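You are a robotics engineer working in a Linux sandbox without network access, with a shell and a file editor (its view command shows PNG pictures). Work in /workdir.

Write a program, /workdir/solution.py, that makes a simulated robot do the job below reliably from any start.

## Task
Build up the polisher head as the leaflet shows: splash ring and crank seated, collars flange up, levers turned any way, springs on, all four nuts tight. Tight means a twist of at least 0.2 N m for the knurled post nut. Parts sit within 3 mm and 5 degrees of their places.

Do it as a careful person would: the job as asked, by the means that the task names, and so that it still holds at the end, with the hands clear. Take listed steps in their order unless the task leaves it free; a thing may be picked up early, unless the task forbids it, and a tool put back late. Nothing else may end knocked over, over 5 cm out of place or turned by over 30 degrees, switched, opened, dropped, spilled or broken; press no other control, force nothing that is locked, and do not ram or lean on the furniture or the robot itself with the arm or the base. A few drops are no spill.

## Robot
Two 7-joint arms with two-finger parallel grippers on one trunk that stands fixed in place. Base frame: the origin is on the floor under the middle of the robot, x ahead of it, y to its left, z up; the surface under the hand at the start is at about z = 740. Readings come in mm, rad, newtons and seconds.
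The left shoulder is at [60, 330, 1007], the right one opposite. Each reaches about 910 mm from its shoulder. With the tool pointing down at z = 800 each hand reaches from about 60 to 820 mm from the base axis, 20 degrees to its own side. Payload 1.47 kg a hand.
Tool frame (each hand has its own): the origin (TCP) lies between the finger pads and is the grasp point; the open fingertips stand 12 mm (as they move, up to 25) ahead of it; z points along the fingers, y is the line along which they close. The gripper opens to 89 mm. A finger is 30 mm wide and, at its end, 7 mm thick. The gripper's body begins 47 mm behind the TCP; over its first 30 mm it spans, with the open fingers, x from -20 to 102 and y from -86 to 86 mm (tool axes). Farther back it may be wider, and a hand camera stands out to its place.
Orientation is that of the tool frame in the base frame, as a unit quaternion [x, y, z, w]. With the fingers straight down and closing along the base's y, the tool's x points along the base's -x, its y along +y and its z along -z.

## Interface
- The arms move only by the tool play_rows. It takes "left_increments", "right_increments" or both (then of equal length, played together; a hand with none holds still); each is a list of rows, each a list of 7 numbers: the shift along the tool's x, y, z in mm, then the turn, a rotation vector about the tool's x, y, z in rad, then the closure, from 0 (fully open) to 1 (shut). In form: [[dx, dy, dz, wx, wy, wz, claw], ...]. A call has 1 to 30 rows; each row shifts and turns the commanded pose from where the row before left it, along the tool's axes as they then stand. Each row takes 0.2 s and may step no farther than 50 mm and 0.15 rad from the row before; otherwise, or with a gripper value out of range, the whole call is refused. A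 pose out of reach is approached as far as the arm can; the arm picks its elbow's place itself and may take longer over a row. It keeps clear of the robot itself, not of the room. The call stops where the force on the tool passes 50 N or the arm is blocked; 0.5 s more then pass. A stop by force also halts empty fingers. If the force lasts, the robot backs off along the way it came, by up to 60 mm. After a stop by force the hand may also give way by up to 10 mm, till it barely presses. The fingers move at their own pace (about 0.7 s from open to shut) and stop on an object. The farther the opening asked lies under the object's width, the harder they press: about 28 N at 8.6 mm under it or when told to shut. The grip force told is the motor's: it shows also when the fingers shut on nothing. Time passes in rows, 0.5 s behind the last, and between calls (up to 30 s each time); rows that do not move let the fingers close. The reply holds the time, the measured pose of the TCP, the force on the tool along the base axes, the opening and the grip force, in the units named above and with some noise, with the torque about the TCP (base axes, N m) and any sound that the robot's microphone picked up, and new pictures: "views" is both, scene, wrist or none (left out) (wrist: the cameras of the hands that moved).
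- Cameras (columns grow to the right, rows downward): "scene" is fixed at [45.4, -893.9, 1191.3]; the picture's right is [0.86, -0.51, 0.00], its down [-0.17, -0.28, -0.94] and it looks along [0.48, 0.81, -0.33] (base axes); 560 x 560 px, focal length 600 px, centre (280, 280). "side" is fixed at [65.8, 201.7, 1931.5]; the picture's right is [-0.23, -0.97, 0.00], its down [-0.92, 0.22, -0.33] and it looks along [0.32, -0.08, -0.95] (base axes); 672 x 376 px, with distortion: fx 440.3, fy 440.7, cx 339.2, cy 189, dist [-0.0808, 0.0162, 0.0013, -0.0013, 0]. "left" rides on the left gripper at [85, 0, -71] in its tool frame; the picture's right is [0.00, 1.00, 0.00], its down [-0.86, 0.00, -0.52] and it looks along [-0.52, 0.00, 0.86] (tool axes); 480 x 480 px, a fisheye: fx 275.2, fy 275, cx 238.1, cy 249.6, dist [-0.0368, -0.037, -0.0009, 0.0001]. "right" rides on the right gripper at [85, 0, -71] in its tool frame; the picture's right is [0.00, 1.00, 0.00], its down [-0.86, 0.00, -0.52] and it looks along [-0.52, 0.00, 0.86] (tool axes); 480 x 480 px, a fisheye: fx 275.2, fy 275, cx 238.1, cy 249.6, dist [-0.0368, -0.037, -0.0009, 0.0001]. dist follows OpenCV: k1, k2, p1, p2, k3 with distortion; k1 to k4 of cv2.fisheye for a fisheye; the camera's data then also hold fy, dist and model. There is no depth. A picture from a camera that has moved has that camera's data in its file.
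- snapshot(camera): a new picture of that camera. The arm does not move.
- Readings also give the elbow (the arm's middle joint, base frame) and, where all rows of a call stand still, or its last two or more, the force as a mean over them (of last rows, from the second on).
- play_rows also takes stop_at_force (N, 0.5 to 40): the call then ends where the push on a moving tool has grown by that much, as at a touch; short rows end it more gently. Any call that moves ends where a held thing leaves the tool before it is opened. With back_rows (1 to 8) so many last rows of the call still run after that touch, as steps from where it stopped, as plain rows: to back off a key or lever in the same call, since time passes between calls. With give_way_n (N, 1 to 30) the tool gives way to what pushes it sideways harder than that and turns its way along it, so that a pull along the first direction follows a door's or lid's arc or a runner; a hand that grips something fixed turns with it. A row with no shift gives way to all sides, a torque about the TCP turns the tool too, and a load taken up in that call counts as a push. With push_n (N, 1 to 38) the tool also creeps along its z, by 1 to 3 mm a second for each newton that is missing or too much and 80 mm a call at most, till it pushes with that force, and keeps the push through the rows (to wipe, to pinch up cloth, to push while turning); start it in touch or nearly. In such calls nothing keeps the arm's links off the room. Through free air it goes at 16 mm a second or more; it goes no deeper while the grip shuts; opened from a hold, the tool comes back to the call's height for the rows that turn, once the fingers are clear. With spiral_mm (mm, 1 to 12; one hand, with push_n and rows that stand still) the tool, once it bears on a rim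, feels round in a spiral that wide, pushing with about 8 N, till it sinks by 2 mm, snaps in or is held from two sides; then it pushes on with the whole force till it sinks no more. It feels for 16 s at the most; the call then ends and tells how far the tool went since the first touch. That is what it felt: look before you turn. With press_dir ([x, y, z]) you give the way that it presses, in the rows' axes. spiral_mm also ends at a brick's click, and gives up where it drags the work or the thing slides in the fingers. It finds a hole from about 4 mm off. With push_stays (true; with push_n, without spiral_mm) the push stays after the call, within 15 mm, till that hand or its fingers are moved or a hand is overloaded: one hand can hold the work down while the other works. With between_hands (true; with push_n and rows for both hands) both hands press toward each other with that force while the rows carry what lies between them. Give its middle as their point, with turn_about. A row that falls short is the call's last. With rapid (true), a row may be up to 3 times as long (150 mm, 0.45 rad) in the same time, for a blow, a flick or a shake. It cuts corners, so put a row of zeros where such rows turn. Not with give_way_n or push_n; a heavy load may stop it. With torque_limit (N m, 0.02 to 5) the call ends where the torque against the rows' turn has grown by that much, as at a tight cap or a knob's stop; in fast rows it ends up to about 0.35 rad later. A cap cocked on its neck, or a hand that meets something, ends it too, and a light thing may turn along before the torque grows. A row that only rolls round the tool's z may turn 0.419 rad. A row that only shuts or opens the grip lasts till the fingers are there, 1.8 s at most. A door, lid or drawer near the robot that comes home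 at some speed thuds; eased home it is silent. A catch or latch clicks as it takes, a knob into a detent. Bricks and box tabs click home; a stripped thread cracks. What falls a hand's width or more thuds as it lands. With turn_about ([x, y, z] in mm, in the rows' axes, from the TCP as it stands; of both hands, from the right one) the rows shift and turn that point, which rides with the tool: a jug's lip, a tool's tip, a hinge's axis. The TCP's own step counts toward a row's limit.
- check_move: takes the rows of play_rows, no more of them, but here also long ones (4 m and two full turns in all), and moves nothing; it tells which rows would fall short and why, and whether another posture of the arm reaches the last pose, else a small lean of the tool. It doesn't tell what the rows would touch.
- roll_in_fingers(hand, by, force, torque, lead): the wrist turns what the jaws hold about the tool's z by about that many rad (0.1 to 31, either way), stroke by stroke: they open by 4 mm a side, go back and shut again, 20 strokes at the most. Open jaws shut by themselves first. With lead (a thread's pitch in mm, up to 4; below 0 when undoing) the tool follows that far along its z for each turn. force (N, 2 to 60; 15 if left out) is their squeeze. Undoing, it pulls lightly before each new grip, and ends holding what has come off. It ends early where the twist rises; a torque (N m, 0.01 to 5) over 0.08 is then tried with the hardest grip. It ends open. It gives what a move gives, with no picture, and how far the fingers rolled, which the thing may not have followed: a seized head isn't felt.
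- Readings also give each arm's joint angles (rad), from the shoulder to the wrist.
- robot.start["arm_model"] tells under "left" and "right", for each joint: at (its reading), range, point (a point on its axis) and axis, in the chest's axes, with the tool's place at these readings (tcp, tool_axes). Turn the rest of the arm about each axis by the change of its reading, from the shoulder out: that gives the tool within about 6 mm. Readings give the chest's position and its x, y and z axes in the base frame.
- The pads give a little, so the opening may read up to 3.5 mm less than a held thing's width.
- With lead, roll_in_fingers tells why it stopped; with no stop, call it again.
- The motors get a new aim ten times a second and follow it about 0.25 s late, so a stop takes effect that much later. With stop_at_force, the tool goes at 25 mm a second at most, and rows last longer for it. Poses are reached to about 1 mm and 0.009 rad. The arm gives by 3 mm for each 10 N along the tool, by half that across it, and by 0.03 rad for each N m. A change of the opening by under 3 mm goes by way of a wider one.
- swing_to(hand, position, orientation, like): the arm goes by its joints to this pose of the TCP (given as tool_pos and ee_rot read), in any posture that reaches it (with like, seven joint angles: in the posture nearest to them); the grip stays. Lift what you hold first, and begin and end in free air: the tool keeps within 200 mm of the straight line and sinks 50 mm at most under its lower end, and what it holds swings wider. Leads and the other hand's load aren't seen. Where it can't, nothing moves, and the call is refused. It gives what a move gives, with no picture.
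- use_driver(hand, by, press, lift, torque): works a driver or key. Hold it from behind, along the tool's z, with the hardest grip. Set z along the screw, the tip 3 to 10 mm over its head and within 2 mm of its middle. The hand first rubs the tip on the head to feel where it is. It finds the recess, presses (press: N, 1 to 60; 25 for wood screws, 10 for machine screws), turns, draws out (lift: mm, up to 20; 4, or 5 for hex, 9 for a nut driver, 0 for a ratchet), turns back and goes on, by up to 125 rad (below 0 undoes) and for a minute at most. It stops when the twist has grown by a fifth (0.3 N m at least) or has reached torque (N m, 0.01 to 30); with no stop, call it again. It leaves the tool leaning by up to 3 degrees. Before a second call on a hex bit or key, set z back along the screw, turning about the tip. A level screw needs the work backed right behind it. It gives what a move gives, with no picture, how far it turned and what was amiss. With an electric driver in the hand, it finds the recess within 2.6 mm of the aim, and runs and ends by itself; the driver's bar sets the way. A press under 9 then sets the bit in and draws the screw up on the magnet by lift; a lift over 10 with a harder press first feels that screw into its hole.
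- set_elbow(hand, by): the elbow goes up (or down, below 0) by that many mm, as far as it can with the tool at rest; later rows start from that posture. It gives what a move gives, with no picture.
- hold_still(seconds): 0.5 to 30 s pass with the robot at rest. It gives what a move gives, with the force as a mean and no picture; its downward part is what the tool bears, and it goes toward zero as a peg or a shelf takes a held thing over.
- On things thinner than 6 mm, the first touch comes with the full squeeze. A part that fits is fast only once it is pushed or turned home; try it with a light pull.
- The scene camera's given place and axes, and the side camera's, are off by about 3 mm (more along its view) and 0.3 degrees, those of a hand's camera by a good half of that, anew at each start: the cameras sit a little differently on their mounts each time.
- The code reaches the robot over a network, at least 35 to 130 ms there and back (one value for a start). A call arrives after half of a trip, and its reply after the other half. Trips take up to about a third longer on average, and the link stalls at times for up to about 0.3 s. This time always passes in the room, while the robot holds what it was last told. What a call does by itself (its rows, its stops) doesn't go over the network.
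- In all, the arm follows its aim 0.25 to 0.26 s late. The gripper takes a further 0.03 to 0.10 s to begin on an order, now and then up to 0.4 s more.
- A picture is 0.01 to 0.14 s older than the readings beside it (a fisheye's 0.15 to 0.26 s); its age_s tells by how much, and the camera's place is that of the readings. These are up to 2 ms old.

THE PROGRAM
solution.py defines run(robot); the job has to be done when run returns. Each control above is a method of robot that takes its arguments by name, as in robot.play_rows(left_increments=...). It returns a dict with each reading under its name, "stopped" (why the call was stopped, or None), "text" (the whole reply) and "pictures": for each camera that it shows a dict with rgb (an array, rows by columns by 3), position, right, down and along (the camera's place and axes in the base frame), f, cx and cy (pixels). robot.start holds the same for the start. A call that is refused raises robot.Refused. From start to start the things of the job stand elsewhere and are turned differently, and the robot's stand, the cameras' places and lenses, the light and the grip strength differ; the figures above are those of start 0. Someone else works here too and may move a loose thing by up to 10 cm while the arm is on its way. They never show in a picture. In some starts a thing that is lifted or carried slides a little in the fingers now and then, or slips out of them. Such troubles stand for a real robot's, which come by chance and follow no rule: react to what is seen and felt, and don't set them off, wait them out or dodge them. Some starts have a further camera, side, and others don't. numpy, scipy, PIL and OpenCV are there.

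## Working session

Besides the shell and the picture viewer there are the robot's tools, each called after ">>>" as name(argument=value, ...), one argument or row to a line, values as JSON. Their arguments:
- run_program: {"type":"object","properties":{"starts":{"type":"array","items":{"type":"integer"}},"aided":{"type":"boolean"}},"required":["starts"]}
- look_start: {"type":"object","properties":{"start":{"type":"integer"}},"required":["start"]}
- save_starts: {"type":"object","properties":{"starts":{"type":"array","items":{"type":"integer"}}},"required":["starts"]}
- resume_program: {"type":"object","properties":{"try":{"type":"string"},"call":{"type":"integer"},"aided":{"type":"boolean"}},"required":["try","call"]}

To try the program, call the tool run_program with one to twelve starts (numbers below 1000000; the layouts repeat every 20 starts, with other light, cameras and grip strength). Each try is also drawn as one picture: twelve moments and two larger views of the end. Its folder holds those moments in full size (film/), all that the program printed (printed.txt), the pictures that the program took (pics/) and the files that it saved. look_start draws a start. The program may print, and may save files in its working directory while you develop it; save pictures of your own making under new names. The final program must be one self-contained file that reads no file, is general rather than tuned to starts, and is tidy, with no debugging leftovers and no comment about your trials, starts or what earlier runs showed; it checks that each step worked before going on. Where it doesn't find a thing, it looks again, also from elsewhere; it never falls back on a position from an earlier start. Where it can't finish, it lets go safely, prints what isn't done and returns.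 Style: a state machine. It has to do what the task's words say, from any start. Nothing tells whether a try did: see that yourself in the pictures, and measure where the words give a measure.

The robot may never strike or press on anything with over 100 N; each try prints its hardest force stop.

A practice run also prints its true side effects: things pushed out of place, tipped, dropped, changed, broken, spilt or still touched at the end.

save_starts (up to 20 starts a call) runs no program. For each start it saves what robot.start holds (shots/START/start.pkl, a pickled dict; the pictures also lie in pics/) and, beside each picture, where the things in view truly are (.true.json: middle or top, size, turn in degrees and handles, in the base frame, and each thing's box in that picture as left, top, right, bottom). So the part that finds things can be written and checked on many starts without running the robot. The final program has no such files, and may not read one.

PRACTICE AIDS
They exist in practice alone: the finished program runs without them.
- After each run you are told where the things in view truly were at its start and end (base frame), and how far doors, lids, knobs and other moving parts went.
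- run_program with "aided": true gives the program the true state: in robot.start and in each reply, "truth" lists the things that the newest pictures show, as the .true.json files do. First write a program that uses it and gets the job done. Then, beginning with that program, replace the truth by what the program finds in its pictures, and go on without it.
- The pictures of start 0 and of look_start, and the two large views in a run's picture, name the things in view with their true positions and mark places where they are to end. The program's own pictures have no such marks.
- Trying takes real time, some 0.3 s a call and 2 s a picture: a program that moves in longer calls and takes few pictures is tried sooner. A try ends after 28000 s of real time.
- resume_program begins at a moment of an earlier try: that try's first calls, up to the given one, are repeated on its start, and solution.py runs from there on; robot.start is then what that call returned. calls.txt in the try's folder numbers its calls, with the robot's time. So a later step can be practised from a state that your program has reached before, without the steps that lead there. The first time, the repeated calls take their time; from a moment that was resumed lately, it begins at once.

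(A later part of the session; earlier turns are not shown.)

View /workdir/view/leaf.png

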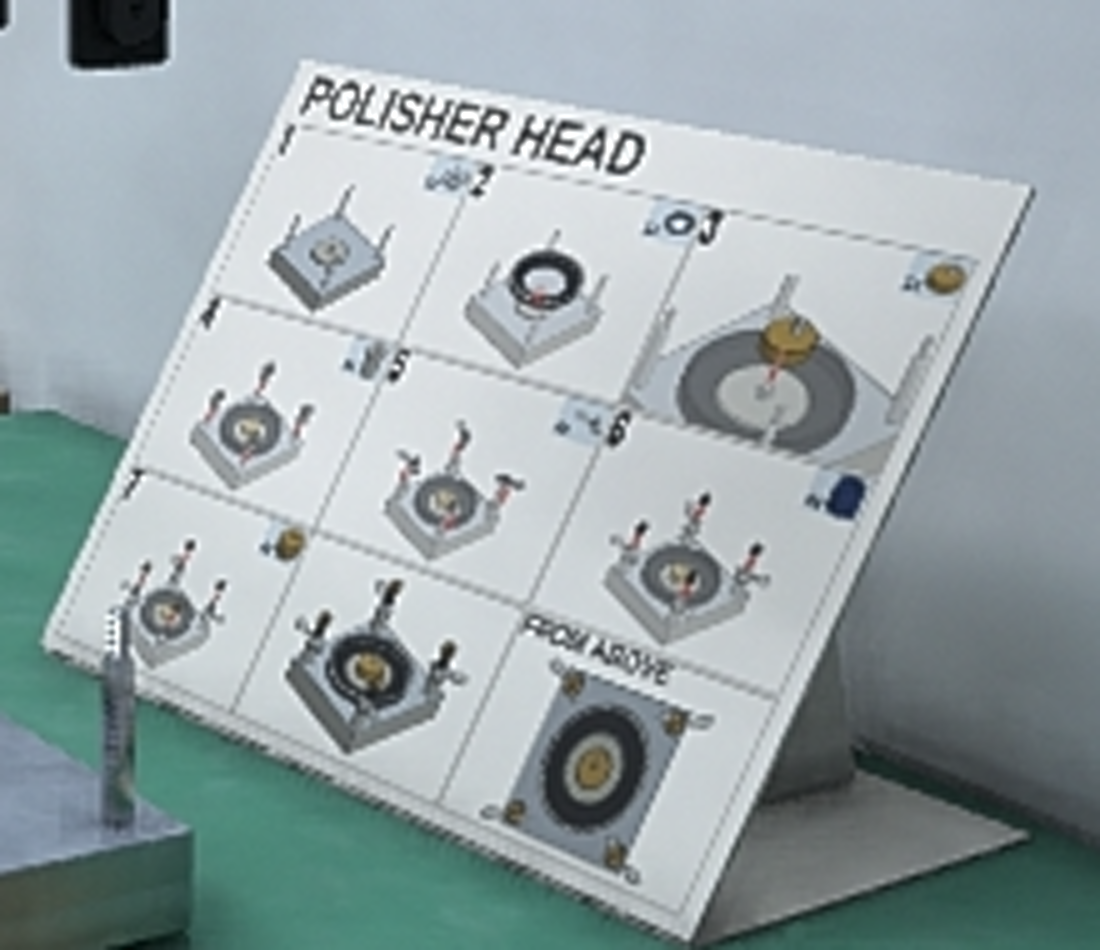

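View /workdir/view/scene0.png

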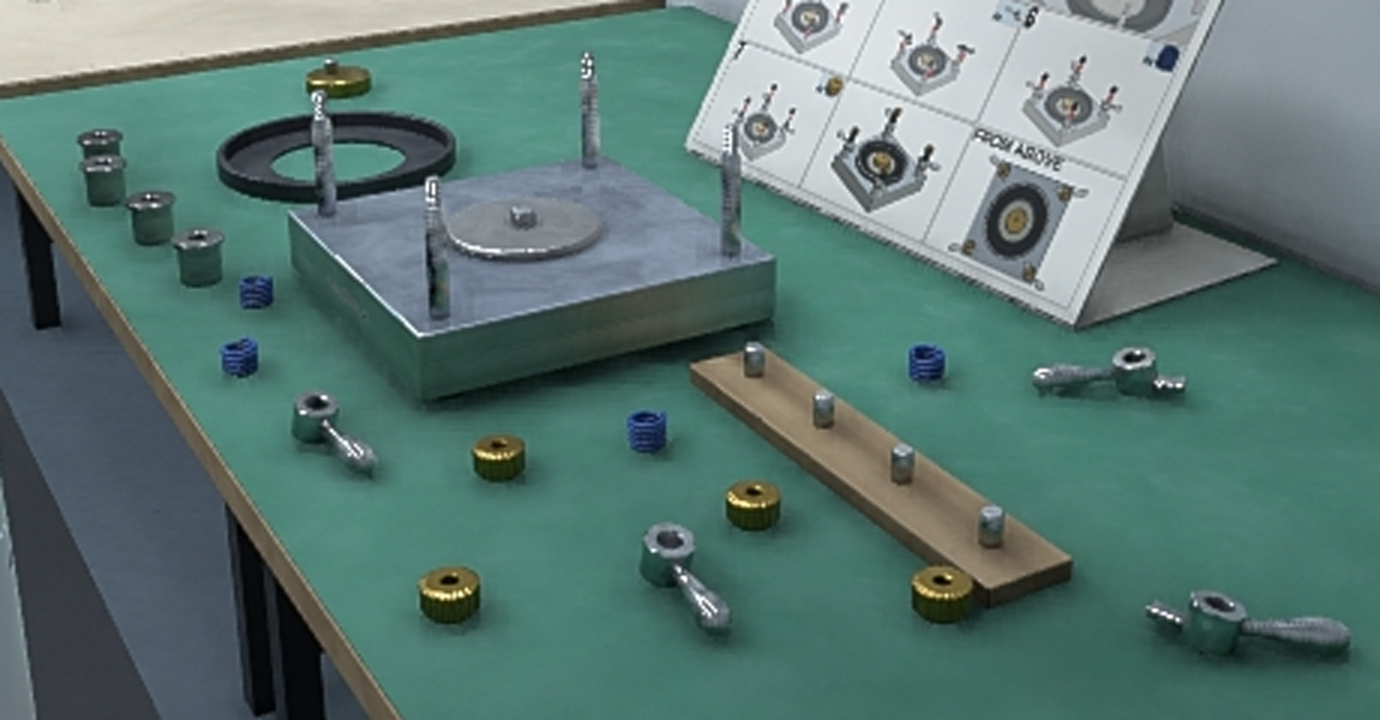

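View /workdir/view/m_right_0.png

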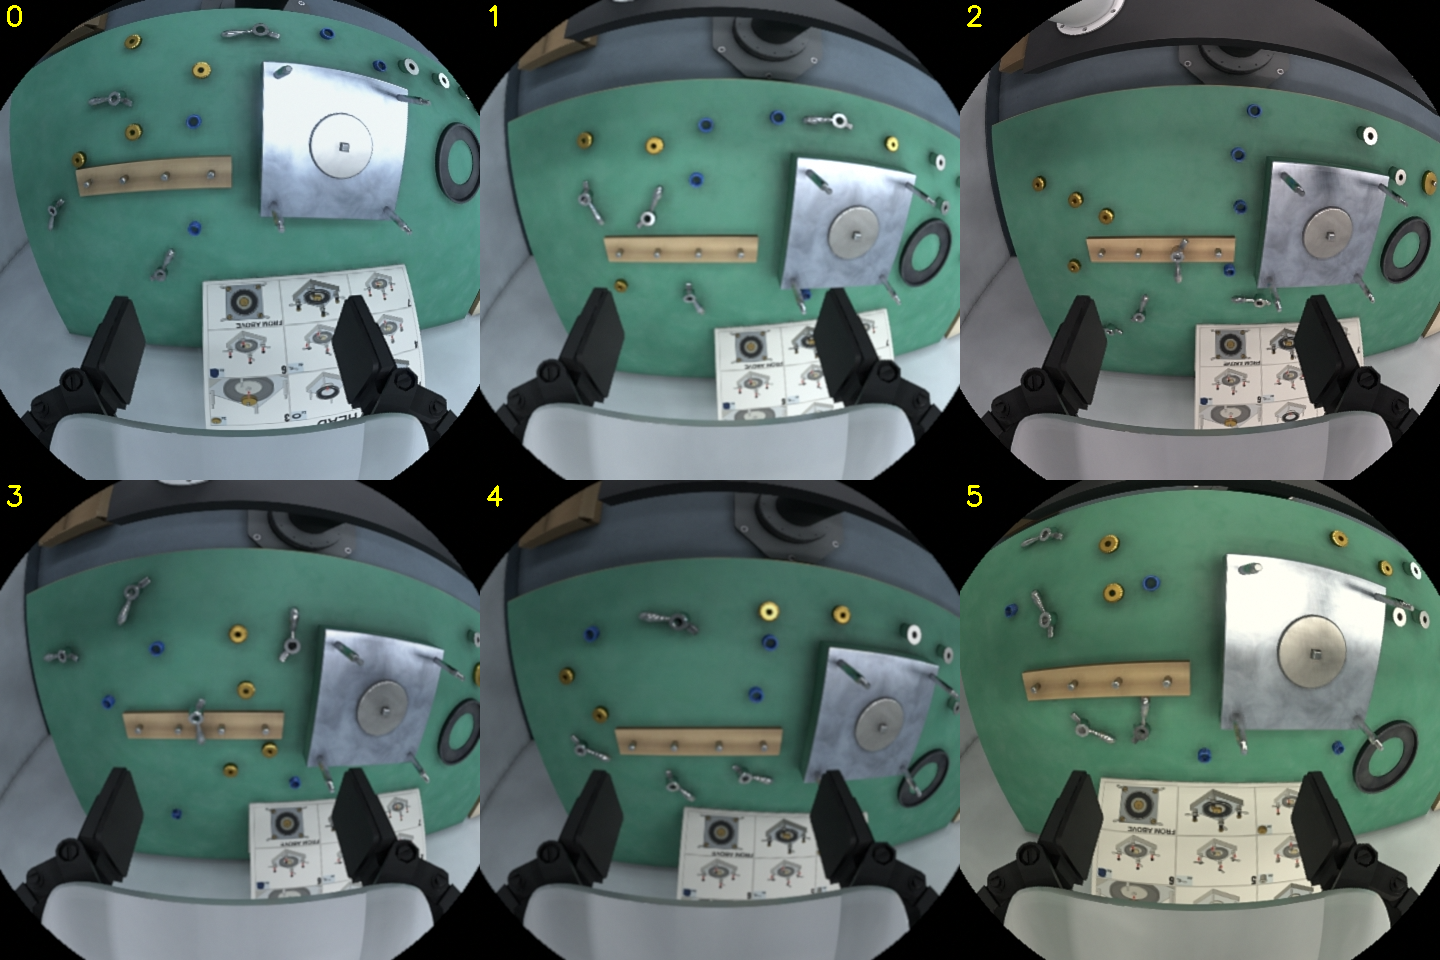

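View /workdir/view/m_right_6.png

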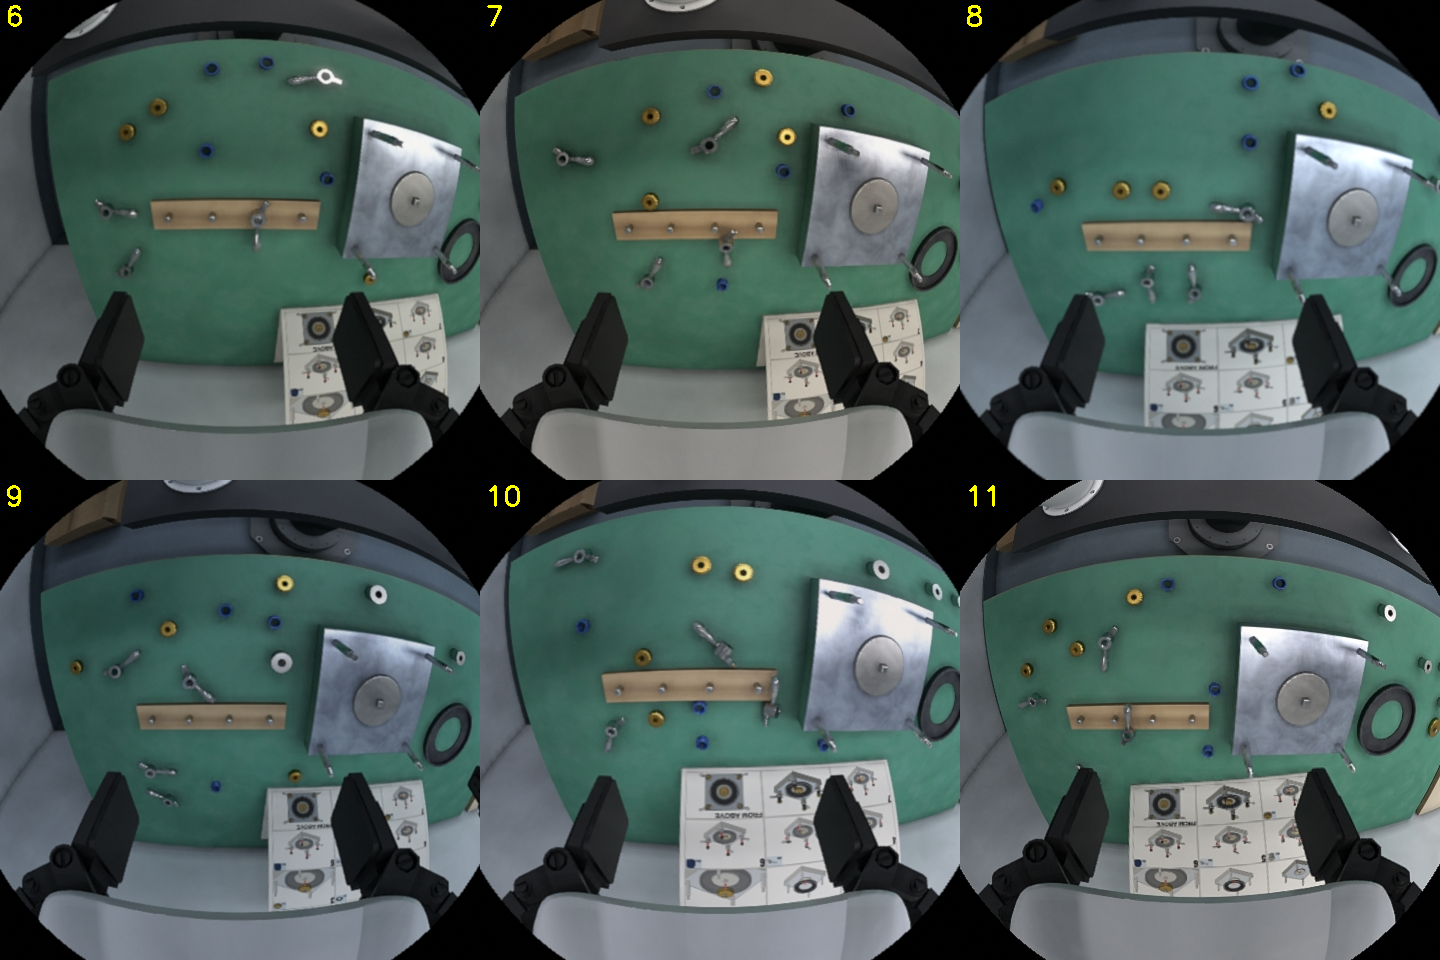

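View /workdir/view/m_right_12.png

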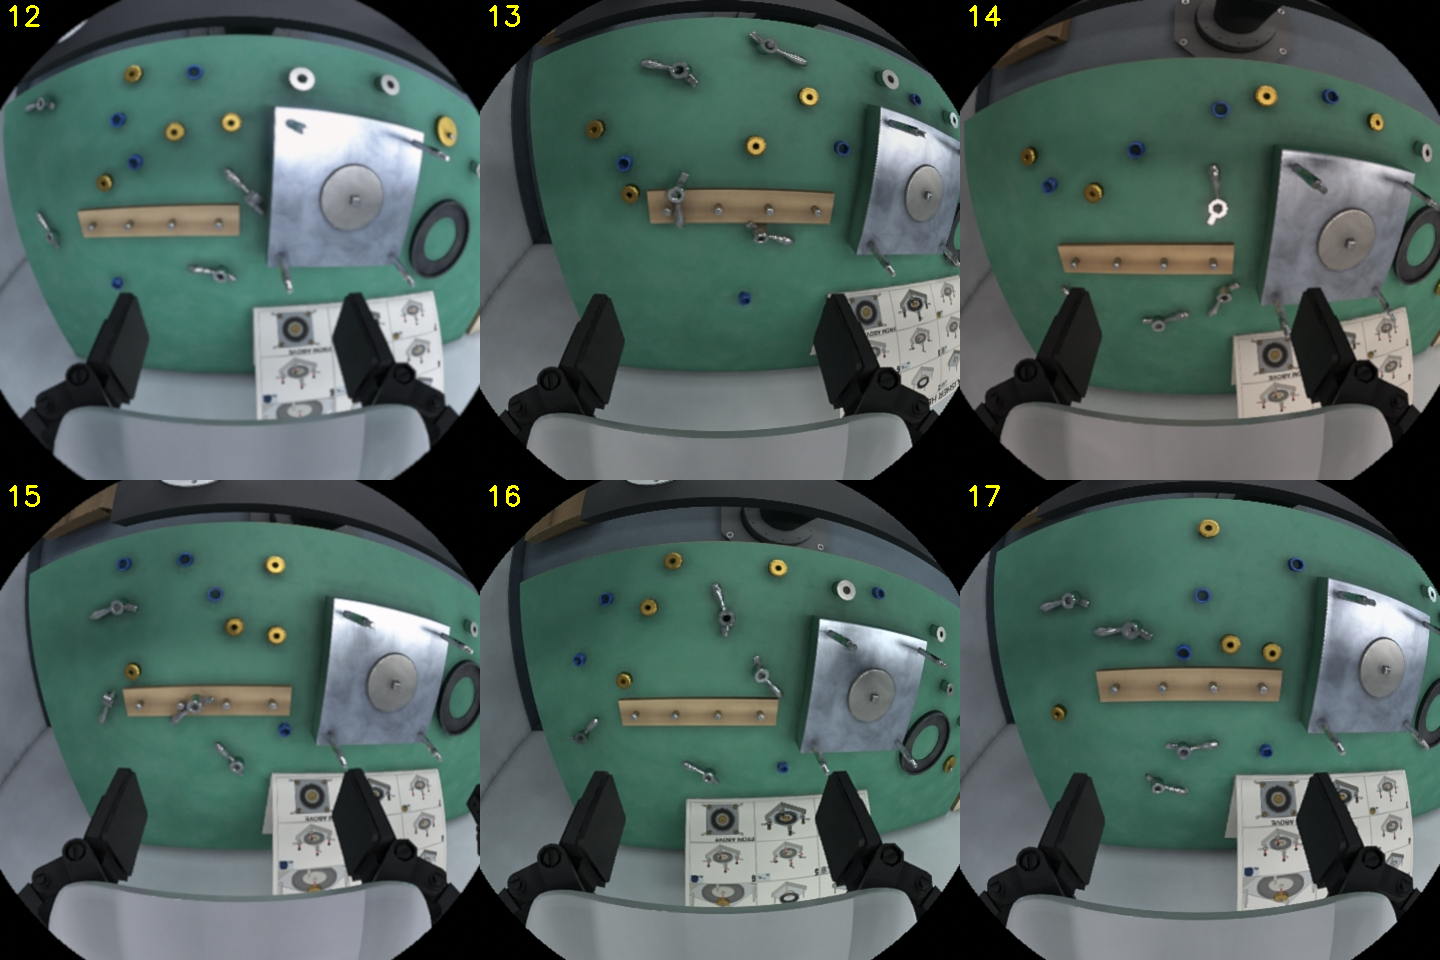

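View /workdir/view/m_left_0.png

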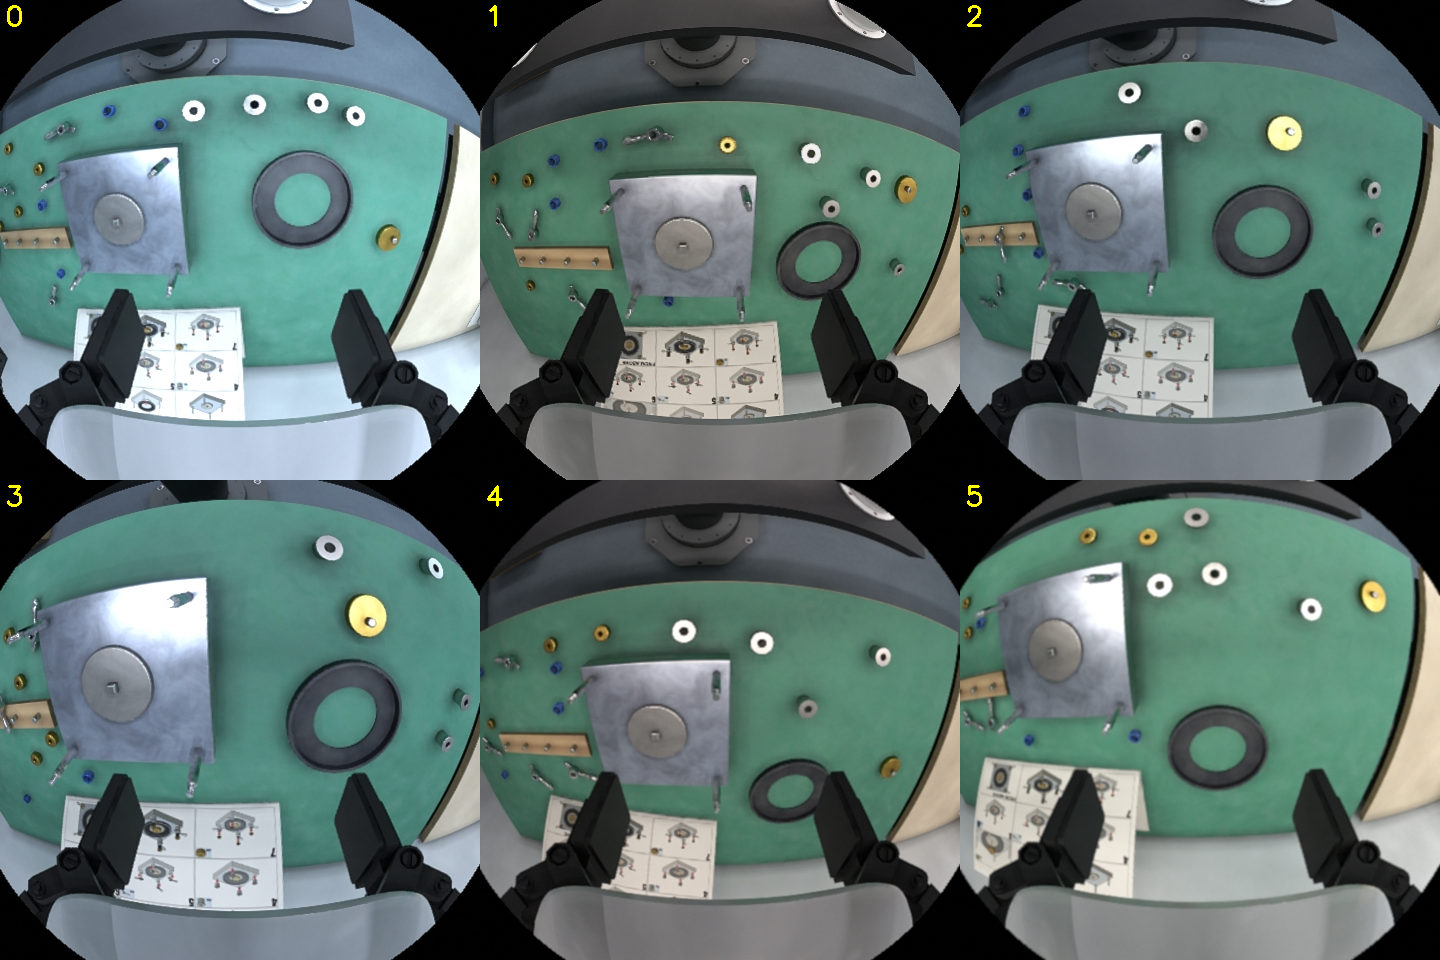

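```bash
cd /workdir; cat > /tmp/a.py <<'E'
import json,glob,pickle,numpy as np,collections
allp=collections.defaultdict(list)
for s in range(20):
    seen={}
    for f in sorted(glob.glob(f'shots/{s}/pics/*.true.json')):
        d=json.load(open(f))
        for t in d['things']:
            seen[(t['name'],tuple(t['centre']))]=t
    for k in sorted(seen):
        t=seen[k]
        allp[k[0]].append(k[1])
        if 'lever' in k[0] and t['foot_top_z']!=[729,772]: print(s,{a:b for a,b in t.items() if a!='box'})
    d=pickle.load(open(f'shots/{s}/start.pkl','rb'))
    print(s,d['left_tool_pos'],d['right_tool_pos'],d['chest position'],d['chest axes'][0],d['pictures']['scene']['position'],d['pictures']['side']['position'], d['pictures']['left']['f'],d['pictures']['right']['f'])
for k,v in allp.items():
    v=np.array(v);print(k,v.min(0),v.max(0))
E
python3 /tmp/a.py
```

```text
0 [375.4, 271.0, 1106.9] [504.3, -75.8, 1083.8] [-0.1, 0.0, 1007.0] [1.0, -0.0002, 0.0] [  45.4 -893.9 1191.3] [  65.8  201.7 1931.5] 275.2 275.2
1 [384.1, 76.6, 1100.3] [416.6, -201.4, 1077.1] [-0.1, -0.0, 1007.0] [1.0, -0.0002, 0.0] [ 235.  -848.8 1313.1] [ 763.5 -173.6 1834.7] 275.2 275.2
2 {'name': 'loose clamp lever', 'centre': [544.0, -182.0, 764.0], 'size': [86.0, 30.0, 24.0], 'yaw': -2.0, 'tilt': 3, 'foot_top_z': [749.0, 778.0]}
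2 [399.3, 233.6, 1085.5] [362.3, -148.8, 1094.3] [-0.1, 0.0, 1006.9] [1.0, 0.0, 0.0] [  89.6 -866.8 1162.1] [ 731.3   51.8 1935.7] 275.2 275.2
3 {'name': 'loose clamp lever', 'centre': [515.0, -319.0, 763.0], 'size': [86.0, 30.0, 24.0], 'yaw': 4.0, 'tilt': 13, 'foot_top_z': [741.0, 784.0]}
3 [448.5, 114.6, 999.2] [383.8, -258.5, 1064.3] [0.1, -0.1, 1007.1] [1.0, -0.0002, 0.0] [ -43.8 -930.8 1251.5] [ 730.4  280.1 2276. ] 275.2 275.2
4 [385.6, 68.4, 1075.2] [417.2, -287.0, 1041.1] [0.1, -0.0, 1006.8] [1.0, -0.0002, 0.0] [ 238.3 1268.9 1286.9] [ 778.8 -201.4 1893.4] 275.2 275.2
5 [426.1, 180.4, 1072.7] [428.4, -174.8, 1031.3] [-0.0, 0.2, 1007.0] [1.0, -0.0002, 0.0] [ 124.4 -911.2 1091.1] [  72.3 -114.4 1844.6] 275.2 275.2
6 {'name': 'loose clamp lever', 'centre': [494.0, -32.0, 764.0], 'size': [86.0, 30.0, 24.0], 'yaw': -2.0, 'tilt': 3, 'foot_top_z': [749.0, 778.0]}
6 [369.9, 278.4, 1103.0] [386.0, -65.8, 1075.1] [0.1, -0.0, 1007.0] [1.0, -0.0002, 0.0] [ 761.  -746.4 1104.6] [ -31.5  230.  2277. ] 275.2 275.2
7 {'name': 'loose clamp lever', 'centre': [521.0, -263.0, 757.0], 'size': [86.0, 30.0, 24.0], 'yaw': 3.0, 'tilt': 22, 'foot_top_z': [729.0, 785.0]}
7 [379.6, 95.6, 1101.1] [369.3, -279.1, 1073.0] [0.0, -0.3, 1007.1] [1.0, -0.0002, 0.0] [   3.2 -925.4 1269.3] [  59.6   69.1 1895.3] 275.2 275.2
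8 [368.3, 133.5, 1094.7] [409.0, -216.6, 1053.0] [-0.0, -0.1, 1006.9] [1.0, -0.0002, 0.0] [ 287.5 -941.7 1164.7] [ 590.2    8.7 1929.5] 275.2 275.2
9 [457.7, 69.2, 1023.5] [376.0, -269.8, 1107.2] [0.1, -0.2, 1007.1] [1.0, -0.0002, 0.0] [  36.7 -944.4 1313.1] [ 651.6   60.7 1937.3] 275.2 275.2
10 {'name': 'loose clamp lever', 'centre': [410.0, -276.0, 754.0], 'size': [86.0, 30.0, 24.0], 'yaw': -126.0, 'tilt': 90, 'foot_top_z': [736.0, 772.0]}
10 {'name': 'loose clamp lever', 'centre': [500.0, -190.0, 760.0], 'size': [86.0, 30.0, 24.0], 'yaw': -173.0, 'tilt': 55, 'foot_top_z': [739.0, 781.0]}
10 [442.9, 134.6, 1010.7] [410.8, -271.2, 1060.8] [-0.0, -0.0, 1006.9] [1.0, -0.0002, 0.0] [  18.5  891.7 1233.8] [ -95.9  -21.2 1873.1] 275.2 275.2
11 {'name': 'loose clamp lever', 'centre': [539.0, -234.0, 763.0], 'size': [86.0, 30.0, 24.0], 'yaw': 175.0, 'tilt': 13, 'foot_top_z': [741.0, 784.0]}
11 [450.4, 283.6, 1036.6] [378.0, -102.2, 1106.2] [-0.0, -0.1, 1007.1] [1.0, -0.0002, 0.0] [ 280.8 -934.3 1093.9] [ 828.4  182.3 1863.4] 275.2 275.2
12 {'name': 'loose clamp lever', 'centre': [427.0, -26.0, 754.0], 'size': [86.0, 30.0, 24.0], 'yaw': -128.0, 'tilt': 90, 'foot_top_z': [736.0, 772.0]}
12 [442.3, 426.4, 1094.8] [390.0, -35.7, 1047.1] [-0.0, 0.0, 1007.0] [1.0, -0.0002, 0.0] [ 145.8   85.9 1908.9] [ 627.9 -731.5 1470.1] 275.2 275.2
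13 {'name': 'loose clamp lever', 'centre': [465.0, -256.0, 763.0], 'size': [86.0, 30.0, 24.0], 'yaw': 1.0, 'tilt': 13, 'foot_top_z': [741.0, 784.0]}
13 {'name': 'loose clamp lever', 'centre': [521.0, -127.0, 754.0], 'size': [86.0, 30.0, 24.0], 'yaw': 76.0, 'tilt': 26, 'foot_top_z': [727.0, 780.0]}
13 [425.6, 181.9, 1017.7] [415.0, -204.8, 1037.9] [-0.2, 0.1, 1007.1] [1.0, -0.0002, 0.0] [ 172.  -815.3 1201.6] [ 187.6   -2.8 1888.8] 275.2 275.2
14 [430.3, 170.4, 1073.1] [441.7, -138.0, 1010.8] [0.0, -0.1, 1007.1] [1.0, -0.0002, 0.0] [ -18.8 -829.4 1160.4] [   7.2  178.  2286.1] 275.2 275.2
15 {'name': 'loose clamp lever', 'centre': [483.0, -492.0, 754.0], 'size': [86.0, 30.0, 24.0], 'yaw': -28.0, 'tilt': 90, 'foot_top_z': [736.0, 772.0]}
15 {'name': 'loose clamp lever', 'centre': [488.0, -342.0, 763.0], 'size': [86.0, 30.0, 24.0], 'yaw': -50.0, 'tilt': 14, 'foot_top_z': [740.0, 785.0]}
15 [460.4, 48.0, 1012.3] [378.9, -265.8, 1062.5] [-0.1, 0.2, 1007.0] [1.0, -0.0002, 0.0] [ 567.6 -981.2 1142.8] [ -82.5  -94.3 2243.5] 275.2 275.2
16 [439.5, 144.9, 1001.0] [399.1, -234.1, 1086.3] [0.1, -0.1, 1006.9] [1.0, -0.0002, 0.0] [  204.2 -1036.   1096.3] [ 191.8 -260.5 1920. ] 275.2 275.2
17 [427.0, 178.3, 1059.0] [414.7, -205.1, 1044.7] [-0.1, 0.1, 1007.0] [1.0, -0.0002, 0.0] [  72.3 1034.7 1194. ] [ -10.8 -141.3 1879.6] 275.2 275.2
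18 {'name': 'loose clamp lever', 'centre': [493.0, -301.0, 764.0], 'size': [86.0, 30.0, 24.0], 'yaw': 2.0, 'tilt': 3, 'foot_top_z': [750.0, 778.0]}
18 {'name': 'loose clamp lever', 'centre': [494.0, -232.0, 764.0], 'size': [86.0, 30.0, 24.0], 'yaw': -2.0, 'tilt': 3, 'foot_top_z': [749.0, 778.0]}
18 [373.0, 119.0, 1073.0] [379.5, -264.2, 1096.9] [0.1, -0.1, 1007.0] [1.0, -0.0002, 0.0] [ 592.2 1244.7 1463.3] [  58.6   57.  1879.9] 275.2 275.2
19 [370.2, 127.5, 1097.8] [359.9, -154.0, 1093.4] [0.1, 0.0, 1007.0] [1.0, -0.0002, 0.0] [ 135.3  967.8 1233.6] [ 667.9  212.9 1944.6] 275.2 275.2
knurled post nut [ 242. -570.  748.] [666. 197. 748.]
loose clamp lever [ 237. -566.  751.] [743.  43. 764.]
orbit crank [278. 274. 753.] [677. 627. 753.]
post collar [ 243. -202.  755.] [605. 681. 755.]
pressure spring [ 239. -512.  749.] [749. 149. 749.]
splash ring [453. 217. 748.] [699. 475. 748.]
```

```bash
cd /workdir; mkdir -p dev; cat > dev/cam.py <<'E'
import numpy as np, cv2, pickle
class Cam:
    def __init__(s,d):
        s.d=d; s.rgb=d['rgb']; s.p=np.array(d['position'],float)
        R=np.array([d['right'],d['down'],d['along']],float).T
        u,_,vt=np.linalg.svd(R); s.R=u@vt
        s.f=np.array([d['f'],d.get('fy',d['f'])]); s.c=np.array([d['cx'],d['cy']]); s.k=np.array(d.get('dist',[0,0,0,0,0]),float); s.model=d.get('model')
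    def proj(s,P):
        q=(np.asarray(P,float)-s.p)@s.R
        if s.model=='fisheye':
            r=np.hypot(q[...,0],q[...,1])+1e-12; t=np.arctan2(r,q[...,2]); t2=t*t;k=s.k
            td=t*(1+t2*(k[0]+t2*(k[1]+t2*(k[2]+t2*k[3]))))
            td=np.where(t>1.3,10,td)
            return q[...,:2]*(td/r)[...,None]*s.f+s.c
        x=q[...,0]/q[...,2];y=q[...,1]/q[...,2];r2=x*x+y*y;k=s.k
        g=1+k[0]*r2+k[1]*r2*r2
        return np.stack([x*g+2*k[2]*x*y+k[3]*(r2+2*x*x),y*g+k[2]*(r2+2*y*y)+2*k[3]*x*y],-1)*s.f+s.c
    def ray(s,uv):
        m=(np.asarray(uv,float)-s.c)/s.f
        if s.model=='fisheye':
            td=np.linalg.norm(m,axis=-1)+1e-12;t=td.copy();k=s.k
            for _ in range(12):
                t2=t*t;t=td/(1+t2*(k[0]+t2*(k[1]+t2*(k[2]+t2*k[3]))))
            q=np.concatenate([m*(np.sin(t)/td)[...,None],np.cos(t)[...,None]],-1)
        else:
            q=np.concatenate([m,np.ones(m.shape[:-1]+(1,))],-1);q/=np.linalg.norm(q,axis=-1,keepdims=True)
        return q@s.R.T
    def hit(s,uv,z):
        d=s.ray(uv);return s.p+d*((z-s.p[2])/d[...,2])[...,None]
    def top(s,x0,x1,y0,y1,z,res=1.0):
        xs=np.arange(x1,x0,-res);ys=np.arange(y1,y0,-res)
        X,Y=np.meshgrid(xs,ys,indexing='ij')
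        uv=s.proj(np.stack([X,Y,X*0+z],-1)).astype(np.float32)
        return cv2.remap(s.rgb,uv[...,0],uv[...,1],cv2.INTER_CUBIC)
def tri(cams,uvs):
    A=np.zeros((3,3));b=np.zeros(3)
    for c,uv in zip(cams,uvs):
        d=c.ray(np.array(uv,float));M=np.eye(3)-np.outer(d,d);A+=M;b+=M@c.p
    return np.linalg.solve(A,b)
def save(n,rgb): cv2.imwrite(n,rgb[...,::-1])
E
cat > /tmp/c.py <<'E'
import sys;sys.path.insert(0,'/workdir/dev')
from cam import *
d=pickle.load(open('shots/0/start.pkl','rb'))['pictures']
L,R,S=Cam(d['left']),Cam(d['right']),Cam(d['scene'])
print('stub',tri([L,R,S],[(116,222),(344,146),(40+522/3,220+212/3)]))
print('corner near right',tri([L,R,S],[(60,160),(263,62),(40+422/3,220+337/3)]))
print('corner near left',tri([L,R,S],[(178,147),(408,90),(40+289/3,220+212/3)]))
print('corner far right',tri([L,R,S],[(77,272),(261,216),(40+775/3,220+258/3)]))
print('post near right',tri([L,R,S],[(42,187),(277,75),(40+433/3,220+178/3)]))
print('post near left',tri([L,R,S],[(152,173),(429,102),(40+319/3,220+92/3)]))
print('post far left',tri([L,R,S],[(170,291),(409,230),(40+588/3,220+55/3)]))
print('post far right',tri([L,R,S],[(73,288),(281,230),(40+729/3,220+122/3)]))
print('leaflet br',tri([L,R,S],[(78,309),(203,282),(40+1077/3,220+326/3)]))
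print('leaflet bl',tri([L,R,S],[(240,308),(404,265),(40+685/3,220+150/3)]))
E
python3 /tmp/c.py
```

```text
stub [471.43747553  68.74194017 800.376704  ]
corner near right [358.79969678 -40.66680235 782.67504189]
corner near left [359.17389936 182.79290517 786.98287999]
corner far right [581.61100586 -49.23333399 792.62243066]
post near right [381.37938246 -29.0063835  863.52042325]
post near left [377.51585818 165.17220325 867.43372673]
post far left [565.12525103 164.51143906 862.67423287]
post far right [567.19345792 -22.48539379 865.56807397]
leaflet br [ 740.75575844 -143.71968003  743.7575745 ]
leaflet bl [706.60592946 276.33270185 743.39344237]
```

View /workdir/runs/002_start1/pics/000_side.png

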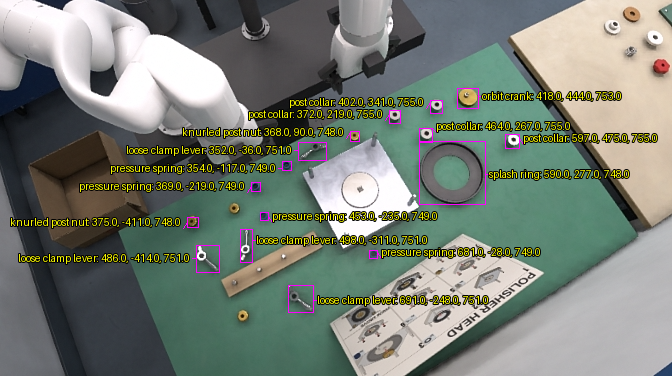

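```bash
cd /workdir; cat > dev/mv.py <<'E'
import numpy as np, pickle, time
from scipy.spatial.transform import Rotation as Rot
DOWN=np.diag([-1.,1,-1])
def rz(a): return Rot.from_rotvec([0,0,np.radians(a)]).as_matrix()
def ry(a): return Rot.from_rotvec([0,np.radians(a),0]).as_matrix()
def rx(a): return Rot.from_rotvec([np.radians(a),0,0]).as_matrix()
def ori(yaw=0,pitch=0,roll=0): return rz(yaw)@DOWN@ry(pitch)@rx(roll)
class H:
    def __init__(s,robot):
        s.r=robot; s.last=robot.start; s.claw={'left':0,'right':0}; s.log=[]
    def pose(s,h):
        return np.array(s.last[h+'_tool_pos']),Rot.from_quat(s.last[h+'_ee_rot']).as_matrix()
    def rows(s,h,p,R,step=40,p0=None,R0=None):
        if p0 is None: p0,R0=s.pose(h)
        p=np.array(p,float)
        w=Rot.from_matrix(R0.T@R).as_rotvec()
        n=int(max(1,np.ceil(np.linalg.norm(p-p0)/step),np.ceil(np.linalg.norm(w)/0.14)))
        out=[];Rc=R0
        for i in range(n):
            out.append(list(map(float,list(Rc.T@(p-p0)/n)+list(w/n)+[s.claw[h]])))
            Rc=Rc@Rot.from_rotvec(w/n).as_matrix()
        return out
    def play(s,h,rows,tag='',**k):
        s.last=s.r.play_rows(**{h+'_increments':rows},**k)
        s.rep(h,tag); return s.last
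    def rep(s,h,tag):
        l=s.last
        print(tag,'t',l['clock'],h,l[h+'_tool_pos'],l[h+'_ee_rot'],'F',l[h+'_wrist_force'],'T',l[h+'_wrist_torque'],'gap',l[h+'_finger_gap'],l[h+'_finger_force'],l['stopped'])
        s.log.append((tag,h,dict(l)))
    def go(s,h,p,R=None,tag='',step=40,**k):
        if R is None: R=s.pose(h)[1]
        rows=s.rows(h,p,R,step)
        while len(rows)>30:
            s.play(h,rows[:30],**{a:b for a,b in k.items() if a!='views'}); rows=rows[30:]
            if s.last['stopped']: return s.last
        return s.play(h,rows,tag,**k)
    def grip(s,h,c,tag='grip',**k):
        s.claw[h]=c; return s.play(h,[[0,0,0,0,0,0,c]],tag,**k)
    def snap(s,h,tag,cam=None):
        s.last=s.r.snapshot(camera=cam or h); s.rep(h,tag); return s.last
    def dump(s): pickle.dump(s.log,open('log.pkl','wb'))
E
cat > solution.py <<'E'
import sys; sys.path.insert(0,'/workdir/dev')
from mv import *
def run(robot):
    h=H(robot); t0=time.time()
    print(robot.start.get('truth'))
    try:
        h.go('right',[400,-280,950],ori(0),'r0',views='wrist'); print(h.last['text'])
        h.snap('right','r0b'); print(h.last['text'])
        h.go('right',[400,-280,950],ori(0),'r0c')
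        h.go('right',[394,-275,820],ori(0),'lever',views='wrist')
        h.go('right',[394,-275,795],ori(0),'lever2',views='wrist')
        h.go('right',[394,-275,795],ori(90),'lever3',views='wrist')
        h.go('right',[394,-275,795],ori(-0),'lever4')
        h.go('right',[366,-150,795],ori(0),'nut',views='wrist')
        h.go('right',[400,-280,1000],ori(0),'away')
        h.go('left',[600,70,950],ori(0,-25),'leaf',views='wrist')
        h.go('left',[680,70,950],ori(0,-25),'leaf2',views='wrist')
        h.go('left',[680,-10,900],ori(0,-25),'leaf3',views='wrist')
        h.go('left',[680,160,980],ori(0,-25),'leaf4',views='wrist')
        h.go('left',[520,70,1000],ori(0),'plate',views='wrist')
        h.go('left',[471,70,900],ori(0),'plate2',views='wrist')
        h.go('left',[500,70,845],ori(0),'stub',views='wrist')
        h.go('left',[500,70,900],ori(0),'')
        h.go('left',[378,165,900],ori(0),'post',views='wrist')
        h.go('left',[378,165,885],ori(90),'post2',views='wrist')
        h.go('left',[297,295,900],ori(0),'')
        h.go('left',[297,295,795],ori(0),'collar',views='wrist')
        h.go('left',[459,384,830],ori(0),'ring',views='wrist')
        h.go('left',[526,575,795],ori(0),'crank',views='wrist')
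        h.go('left',[400,540,795],ori(0),'')
        h.grip('left',0.5,'half',views='wrist')
        h.grip('left',1,'shut',views='wrist')
        h.go('left',[400,540,740],ori(0),'table',step=5,stop_at_force=3); print(h.last['text'])
        h.play('left',[[0,0,0,0,0,0,1]]*3,'still')
        h.play('left',[[0,0,-20,0,0,0,1]],'up20')
        h.go('left',[400,540,900],ori(0),'')
        h.go('left',[471,155,900],ori(0),'')
        h.go('left',[471,155,830],ori(0),'')
        h.go('left',[471,155,780],ori(0),'platetop',step=3,stop_at_force=3)
        h.go('left',[471,155,830],ori(0),'')
        h.go('left',[471,102,830],ori(0),'')
        h.go('left',[471,102,780],ori(0),'bosstop',step=3,stop_at_force=3)
        h.go('left',[471,102,845],ori(0),'')
        h.go('left',[471,69,845],ori(0),'')
        h.go('left',[471,69,790],ori(0),'stubtop',step=3,stop_at_force=3)
        h.go('left',[471,69,910],ori(0),'')
        h.go('left',[378,165,910],ori(0),'')
        h.go('left',[378,165,860],ori(0),'posttop',step=3,stop_at_force=3)
        h.go('left',[378,165,950],ori(0),'')
        print(robot.check_move(left_increments=[[0,0,0,0,0,1,1],[-400,-300,0,0,0,0,1]]))
        print(h.last.get('truth'))
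    finally:
        h.dump(); print('real',time.time()-t0)
E
```

```text
(no output)
```

>>> run_program(
  starts=[0],
  aided=true,
)

```text
start 0: the program crashed; ended at 2 s after 2 calls; force stops 0; side effects: none; picture: runs/003_start0/film.png
truly, at the start (base frame, mm): splash ring middle [459.0, 384.0, 748.0], turned 77.0 degrees; orbit crank middle [526.0, 575.0, 753.0], turned 32.0 degrees; post collar middle [287.0, 389.0, 755.0], turned -12.0 degrees; loose clamp lever middle [699.0, -215.0, 751.0], turned 150.0 degrees; pressure spring middle [324.0, 149.0, 749.0], turned 165.0 degrees; post collar middle [305.0, 206.0, 755.0], turned -178.0 degrees; loose clamp lever middle [304.0, -58.0, 751.0], turned -82.0 degrees; pressure spring middle [287.0, 58.0, 749.0], turned -119.0 degrees; post collar middle [299.0, 453.0, 755.0], turned 6.0 degrees; loose clamp lever middle [394.0, -275.0, 751.0], turned -95.0 degrees; pressure spring middle [623.0, -148.0, 749.0], turned 5.0 degrees; post collar middle [297.0, 295.0, 755.0], turned -155.0 degrees; loose clamp lever middle [584.0, -432.0, 751.0], turned -35.0 degrees; pressure spring middle [446.0, -139.0, 749.0], turned 173.0 degrees; knurled post nut middle [366.0, -127.0, 748.0], turned 147.0 degrees; knurled post nut middle [484.0, -344.0, 748.0], turned -100.0 degrees
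truly, at the end (base frame, mm): splash ring middle [459.0, 384.0, 748.0], turned 77.0 degrees; orbit crank middle [526.0, 575.0, 753.0], turned 32.0 degrees; post collar middle [287.0, 389.0, 755.0], turned -12.0 degrees; loose clamp lever middle [699.0, -215.0, 751.0], turned 150.0 degrees; pressure spring middle [324.0, 149.0, 749.0], turned 165.0 degrees; post collar middle [305.0, 206.0, 755.0], turned -178.0 degrees; loose clamp lever middle [304.0, -58.0, 751.0], turned -82.0 degrees; pressure spring middle [287.0, 58.0, 749.0], turned -119.0 degrees; post collar middle [299.0, 453.0, 755.0], turned 6.0 degrees; loose clamp lever middle [394.0, -275.0, 751.0], turned -95.0 degrees; pressure spring middle [623.0, -148.0, 749.0], turned 5.0 degrees; post collar middle [297.0, 295.0, 755.0], turned -155.0 degrees; loose clamp lever middle [584.0, -432.0, 751.0], turned -35.0 degrees; pressure spring middle [446.0, -139.0, 749.0], turned 173.0 degrees; knurled post nut middle [366.0, -127.0, 748.0], turned 147.0 degrees; knurled post nut middle [484.0, -344.0, 748.0], turned -100.0 degrees
t_top_z': [740.0, 758.0]}, {'name': 'post collar', 'centre': [297.0, 295.0, 755.0], 'size': [33.0, 31.0, 30.0], 'yaw': -155.0, 'tilt': 0, 'foot_top_z': [740.0, 770.0]}, {'name': 'loose clamp lever', 'centre': [584.0, -432.0, 751.0], 'size': [86.0, 30.0, 24.0], 'yaw': -35.0, 'tilt': 13, 'foot_top_z': [729.0, 772.0]}, {'name': 'pressure spring', 'centre': [446.0, -139.0, 749.0], 'size': [21.0, 20.0, 18.0], 'yaw': 173.0, 'tilt': 0, 'foot_top_z': [740.0, 758.0]}, {'name': 'knurled post nut', 'centre': [366.0, -127.0, 748.0], 'size': [27.0, 27.0, 16.0], 'yaw': 147.0, 'tilt': 0, 'foot_top_z': [740.0, 756.0]}, {'name': 'knurled post nut', 'centre': [484.0, -344.0, 748.0], 'size': [27.0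, 27.0, 16.0], 'yaw': -100.0, 'tilt': 0, 'foot_top_z': [740.0, 756.0]}]
r0 t 2.0 right [400.6, -280.0, 950.3] [0.0, 1.0, 0.001, 0.001] F [0.2, 0.8, -0.2] T [-0.02, -0.01, -0.03] gap 88.6 0.0 None
clock: 2.0
left_tool_pos: [375.4, 271.1, 1106.9]
left_ee_rot: [-0.001, 1.0, 0.0, 0.001]
left_wrist_force: [0.1, 0.5, -0.1]
left_wrist_torque: [0.01, 0.01, 0.0]
left_finger_gap: 88.7
left_finger_force: 0.1
left_joint angles: [1.475, -0.895, -0.738, 2.077, -0.567, 1.772, -2.311]
left_elbow: [76.0, 537.2, 1220.9]
right_tool_pos: [400.6, -280.0, 950.3]
right_ee_rot: [0.0, 1.0, 0.001, 0.001]
right_wrist_force: [0.2, 0.8, -0.2]
right_wrist_torque: [-0.02, -0.01, -0.03]
right_finger_gap: 88.6
right_finger_force: 0.0
right_joint angles: [0.173, -0.41, -0.026, 2.491, -0.01, 1.059, -2.986]
right_elbow: [-7.8, -341.7, 1297.9]
right joints allow a turn about the tool's z of: [6.283, -0.175]
chest position: [-0.1, 0.0, 1007.0]
chest axes: [[1.0, -0.0001, 0.0], [0.0001, 1.0, 0.0], [0.0, 0.0, 1.0]]
real 4.622803211212158
Traceback (most recent call last):
  File "solution.py", line 8, in run
    h.snap('right','r0b'); print(h.last['text'])
    ~~~~~~^^^^^^^^^^^^^^^
  File "/workdir/dev/mv.py", line 40, in snap
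    s.last=s.r.snapshot(camera=cam or h); s.rep(h,tag); return s.last
                                          ~~~~~^^^^^^^
  File "/workdir/dev/mv.py", line 28, in rep
    print(tag,'t',l['clock'],h,l[h+'_tool_pos'],l[h+'_ee_rot'],'F',l[h+'_wrist_force'],'T',l[h+'_wrist_torque'],'gap',l[h+'_finger_gap'],l[h+'_finger_force'],l['stopped'])
                  ~^^^^^^^^^
KeyError: 'clock'
```

```bash
cd /workdir; python3 - <<'E'
s=open('dev/mv.py').read()
s=s.replace("s.last=s.r.snapshot(camera=cam or h); s.rep(h,tag); return s.last","r=s.r.snapshot(camera=cam or h); s.log.append((tag,h,dict(s.last,pictures=r['pictures']))); return r")
open('dev/mv.py','w').write(s)
s=open('solution.py').read()
s=s.replace("h.snap('right','r0b'); print(h.last['text'])","r=h.snap('right','r0b'); print(r['text'],r.keys())").replace("[394,-275,795],ori(90)","[394,-275,795],ori(-90)").replace("    print(robot.start.get('truth'))\n","").replace("        print(h.last.get('truth'))\n","")
open('solution.py','w').write(s)
E
ls runs/003_start0 runs/003_start0/*; cat runs/003_start0/calls.txt | cut -c1-300
```

```text
runs/003_start0/calls.txt
runs/003_start0/film.png
runs/003_start0/log.pkl
runs/003_start0/printed.txt
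runs/003_start0/solution.py

runs/003_start0:
calls.txt
film
film.png
log.pkl
pics
printed.txt
solution.py

runs/003_start0/film:
00_0s.png
01_0s.png
02_0s.png
03_0s.png
04_0s.png
05_0s.png
06_2s.png
07_2s.png
08_2s.png
09_2s.png
10_2s.png
11_2s.png

runs/003_start0/pics:
000_left.json
000_left.png
000_right.json
000_right.png
000_scene.json
000_scene.png
000_side.json
000_side.png
001_right.json
001_right.png
002_right.json
002_right.png
1 2.0 s play_rows
2 2.0 s snapshot
```

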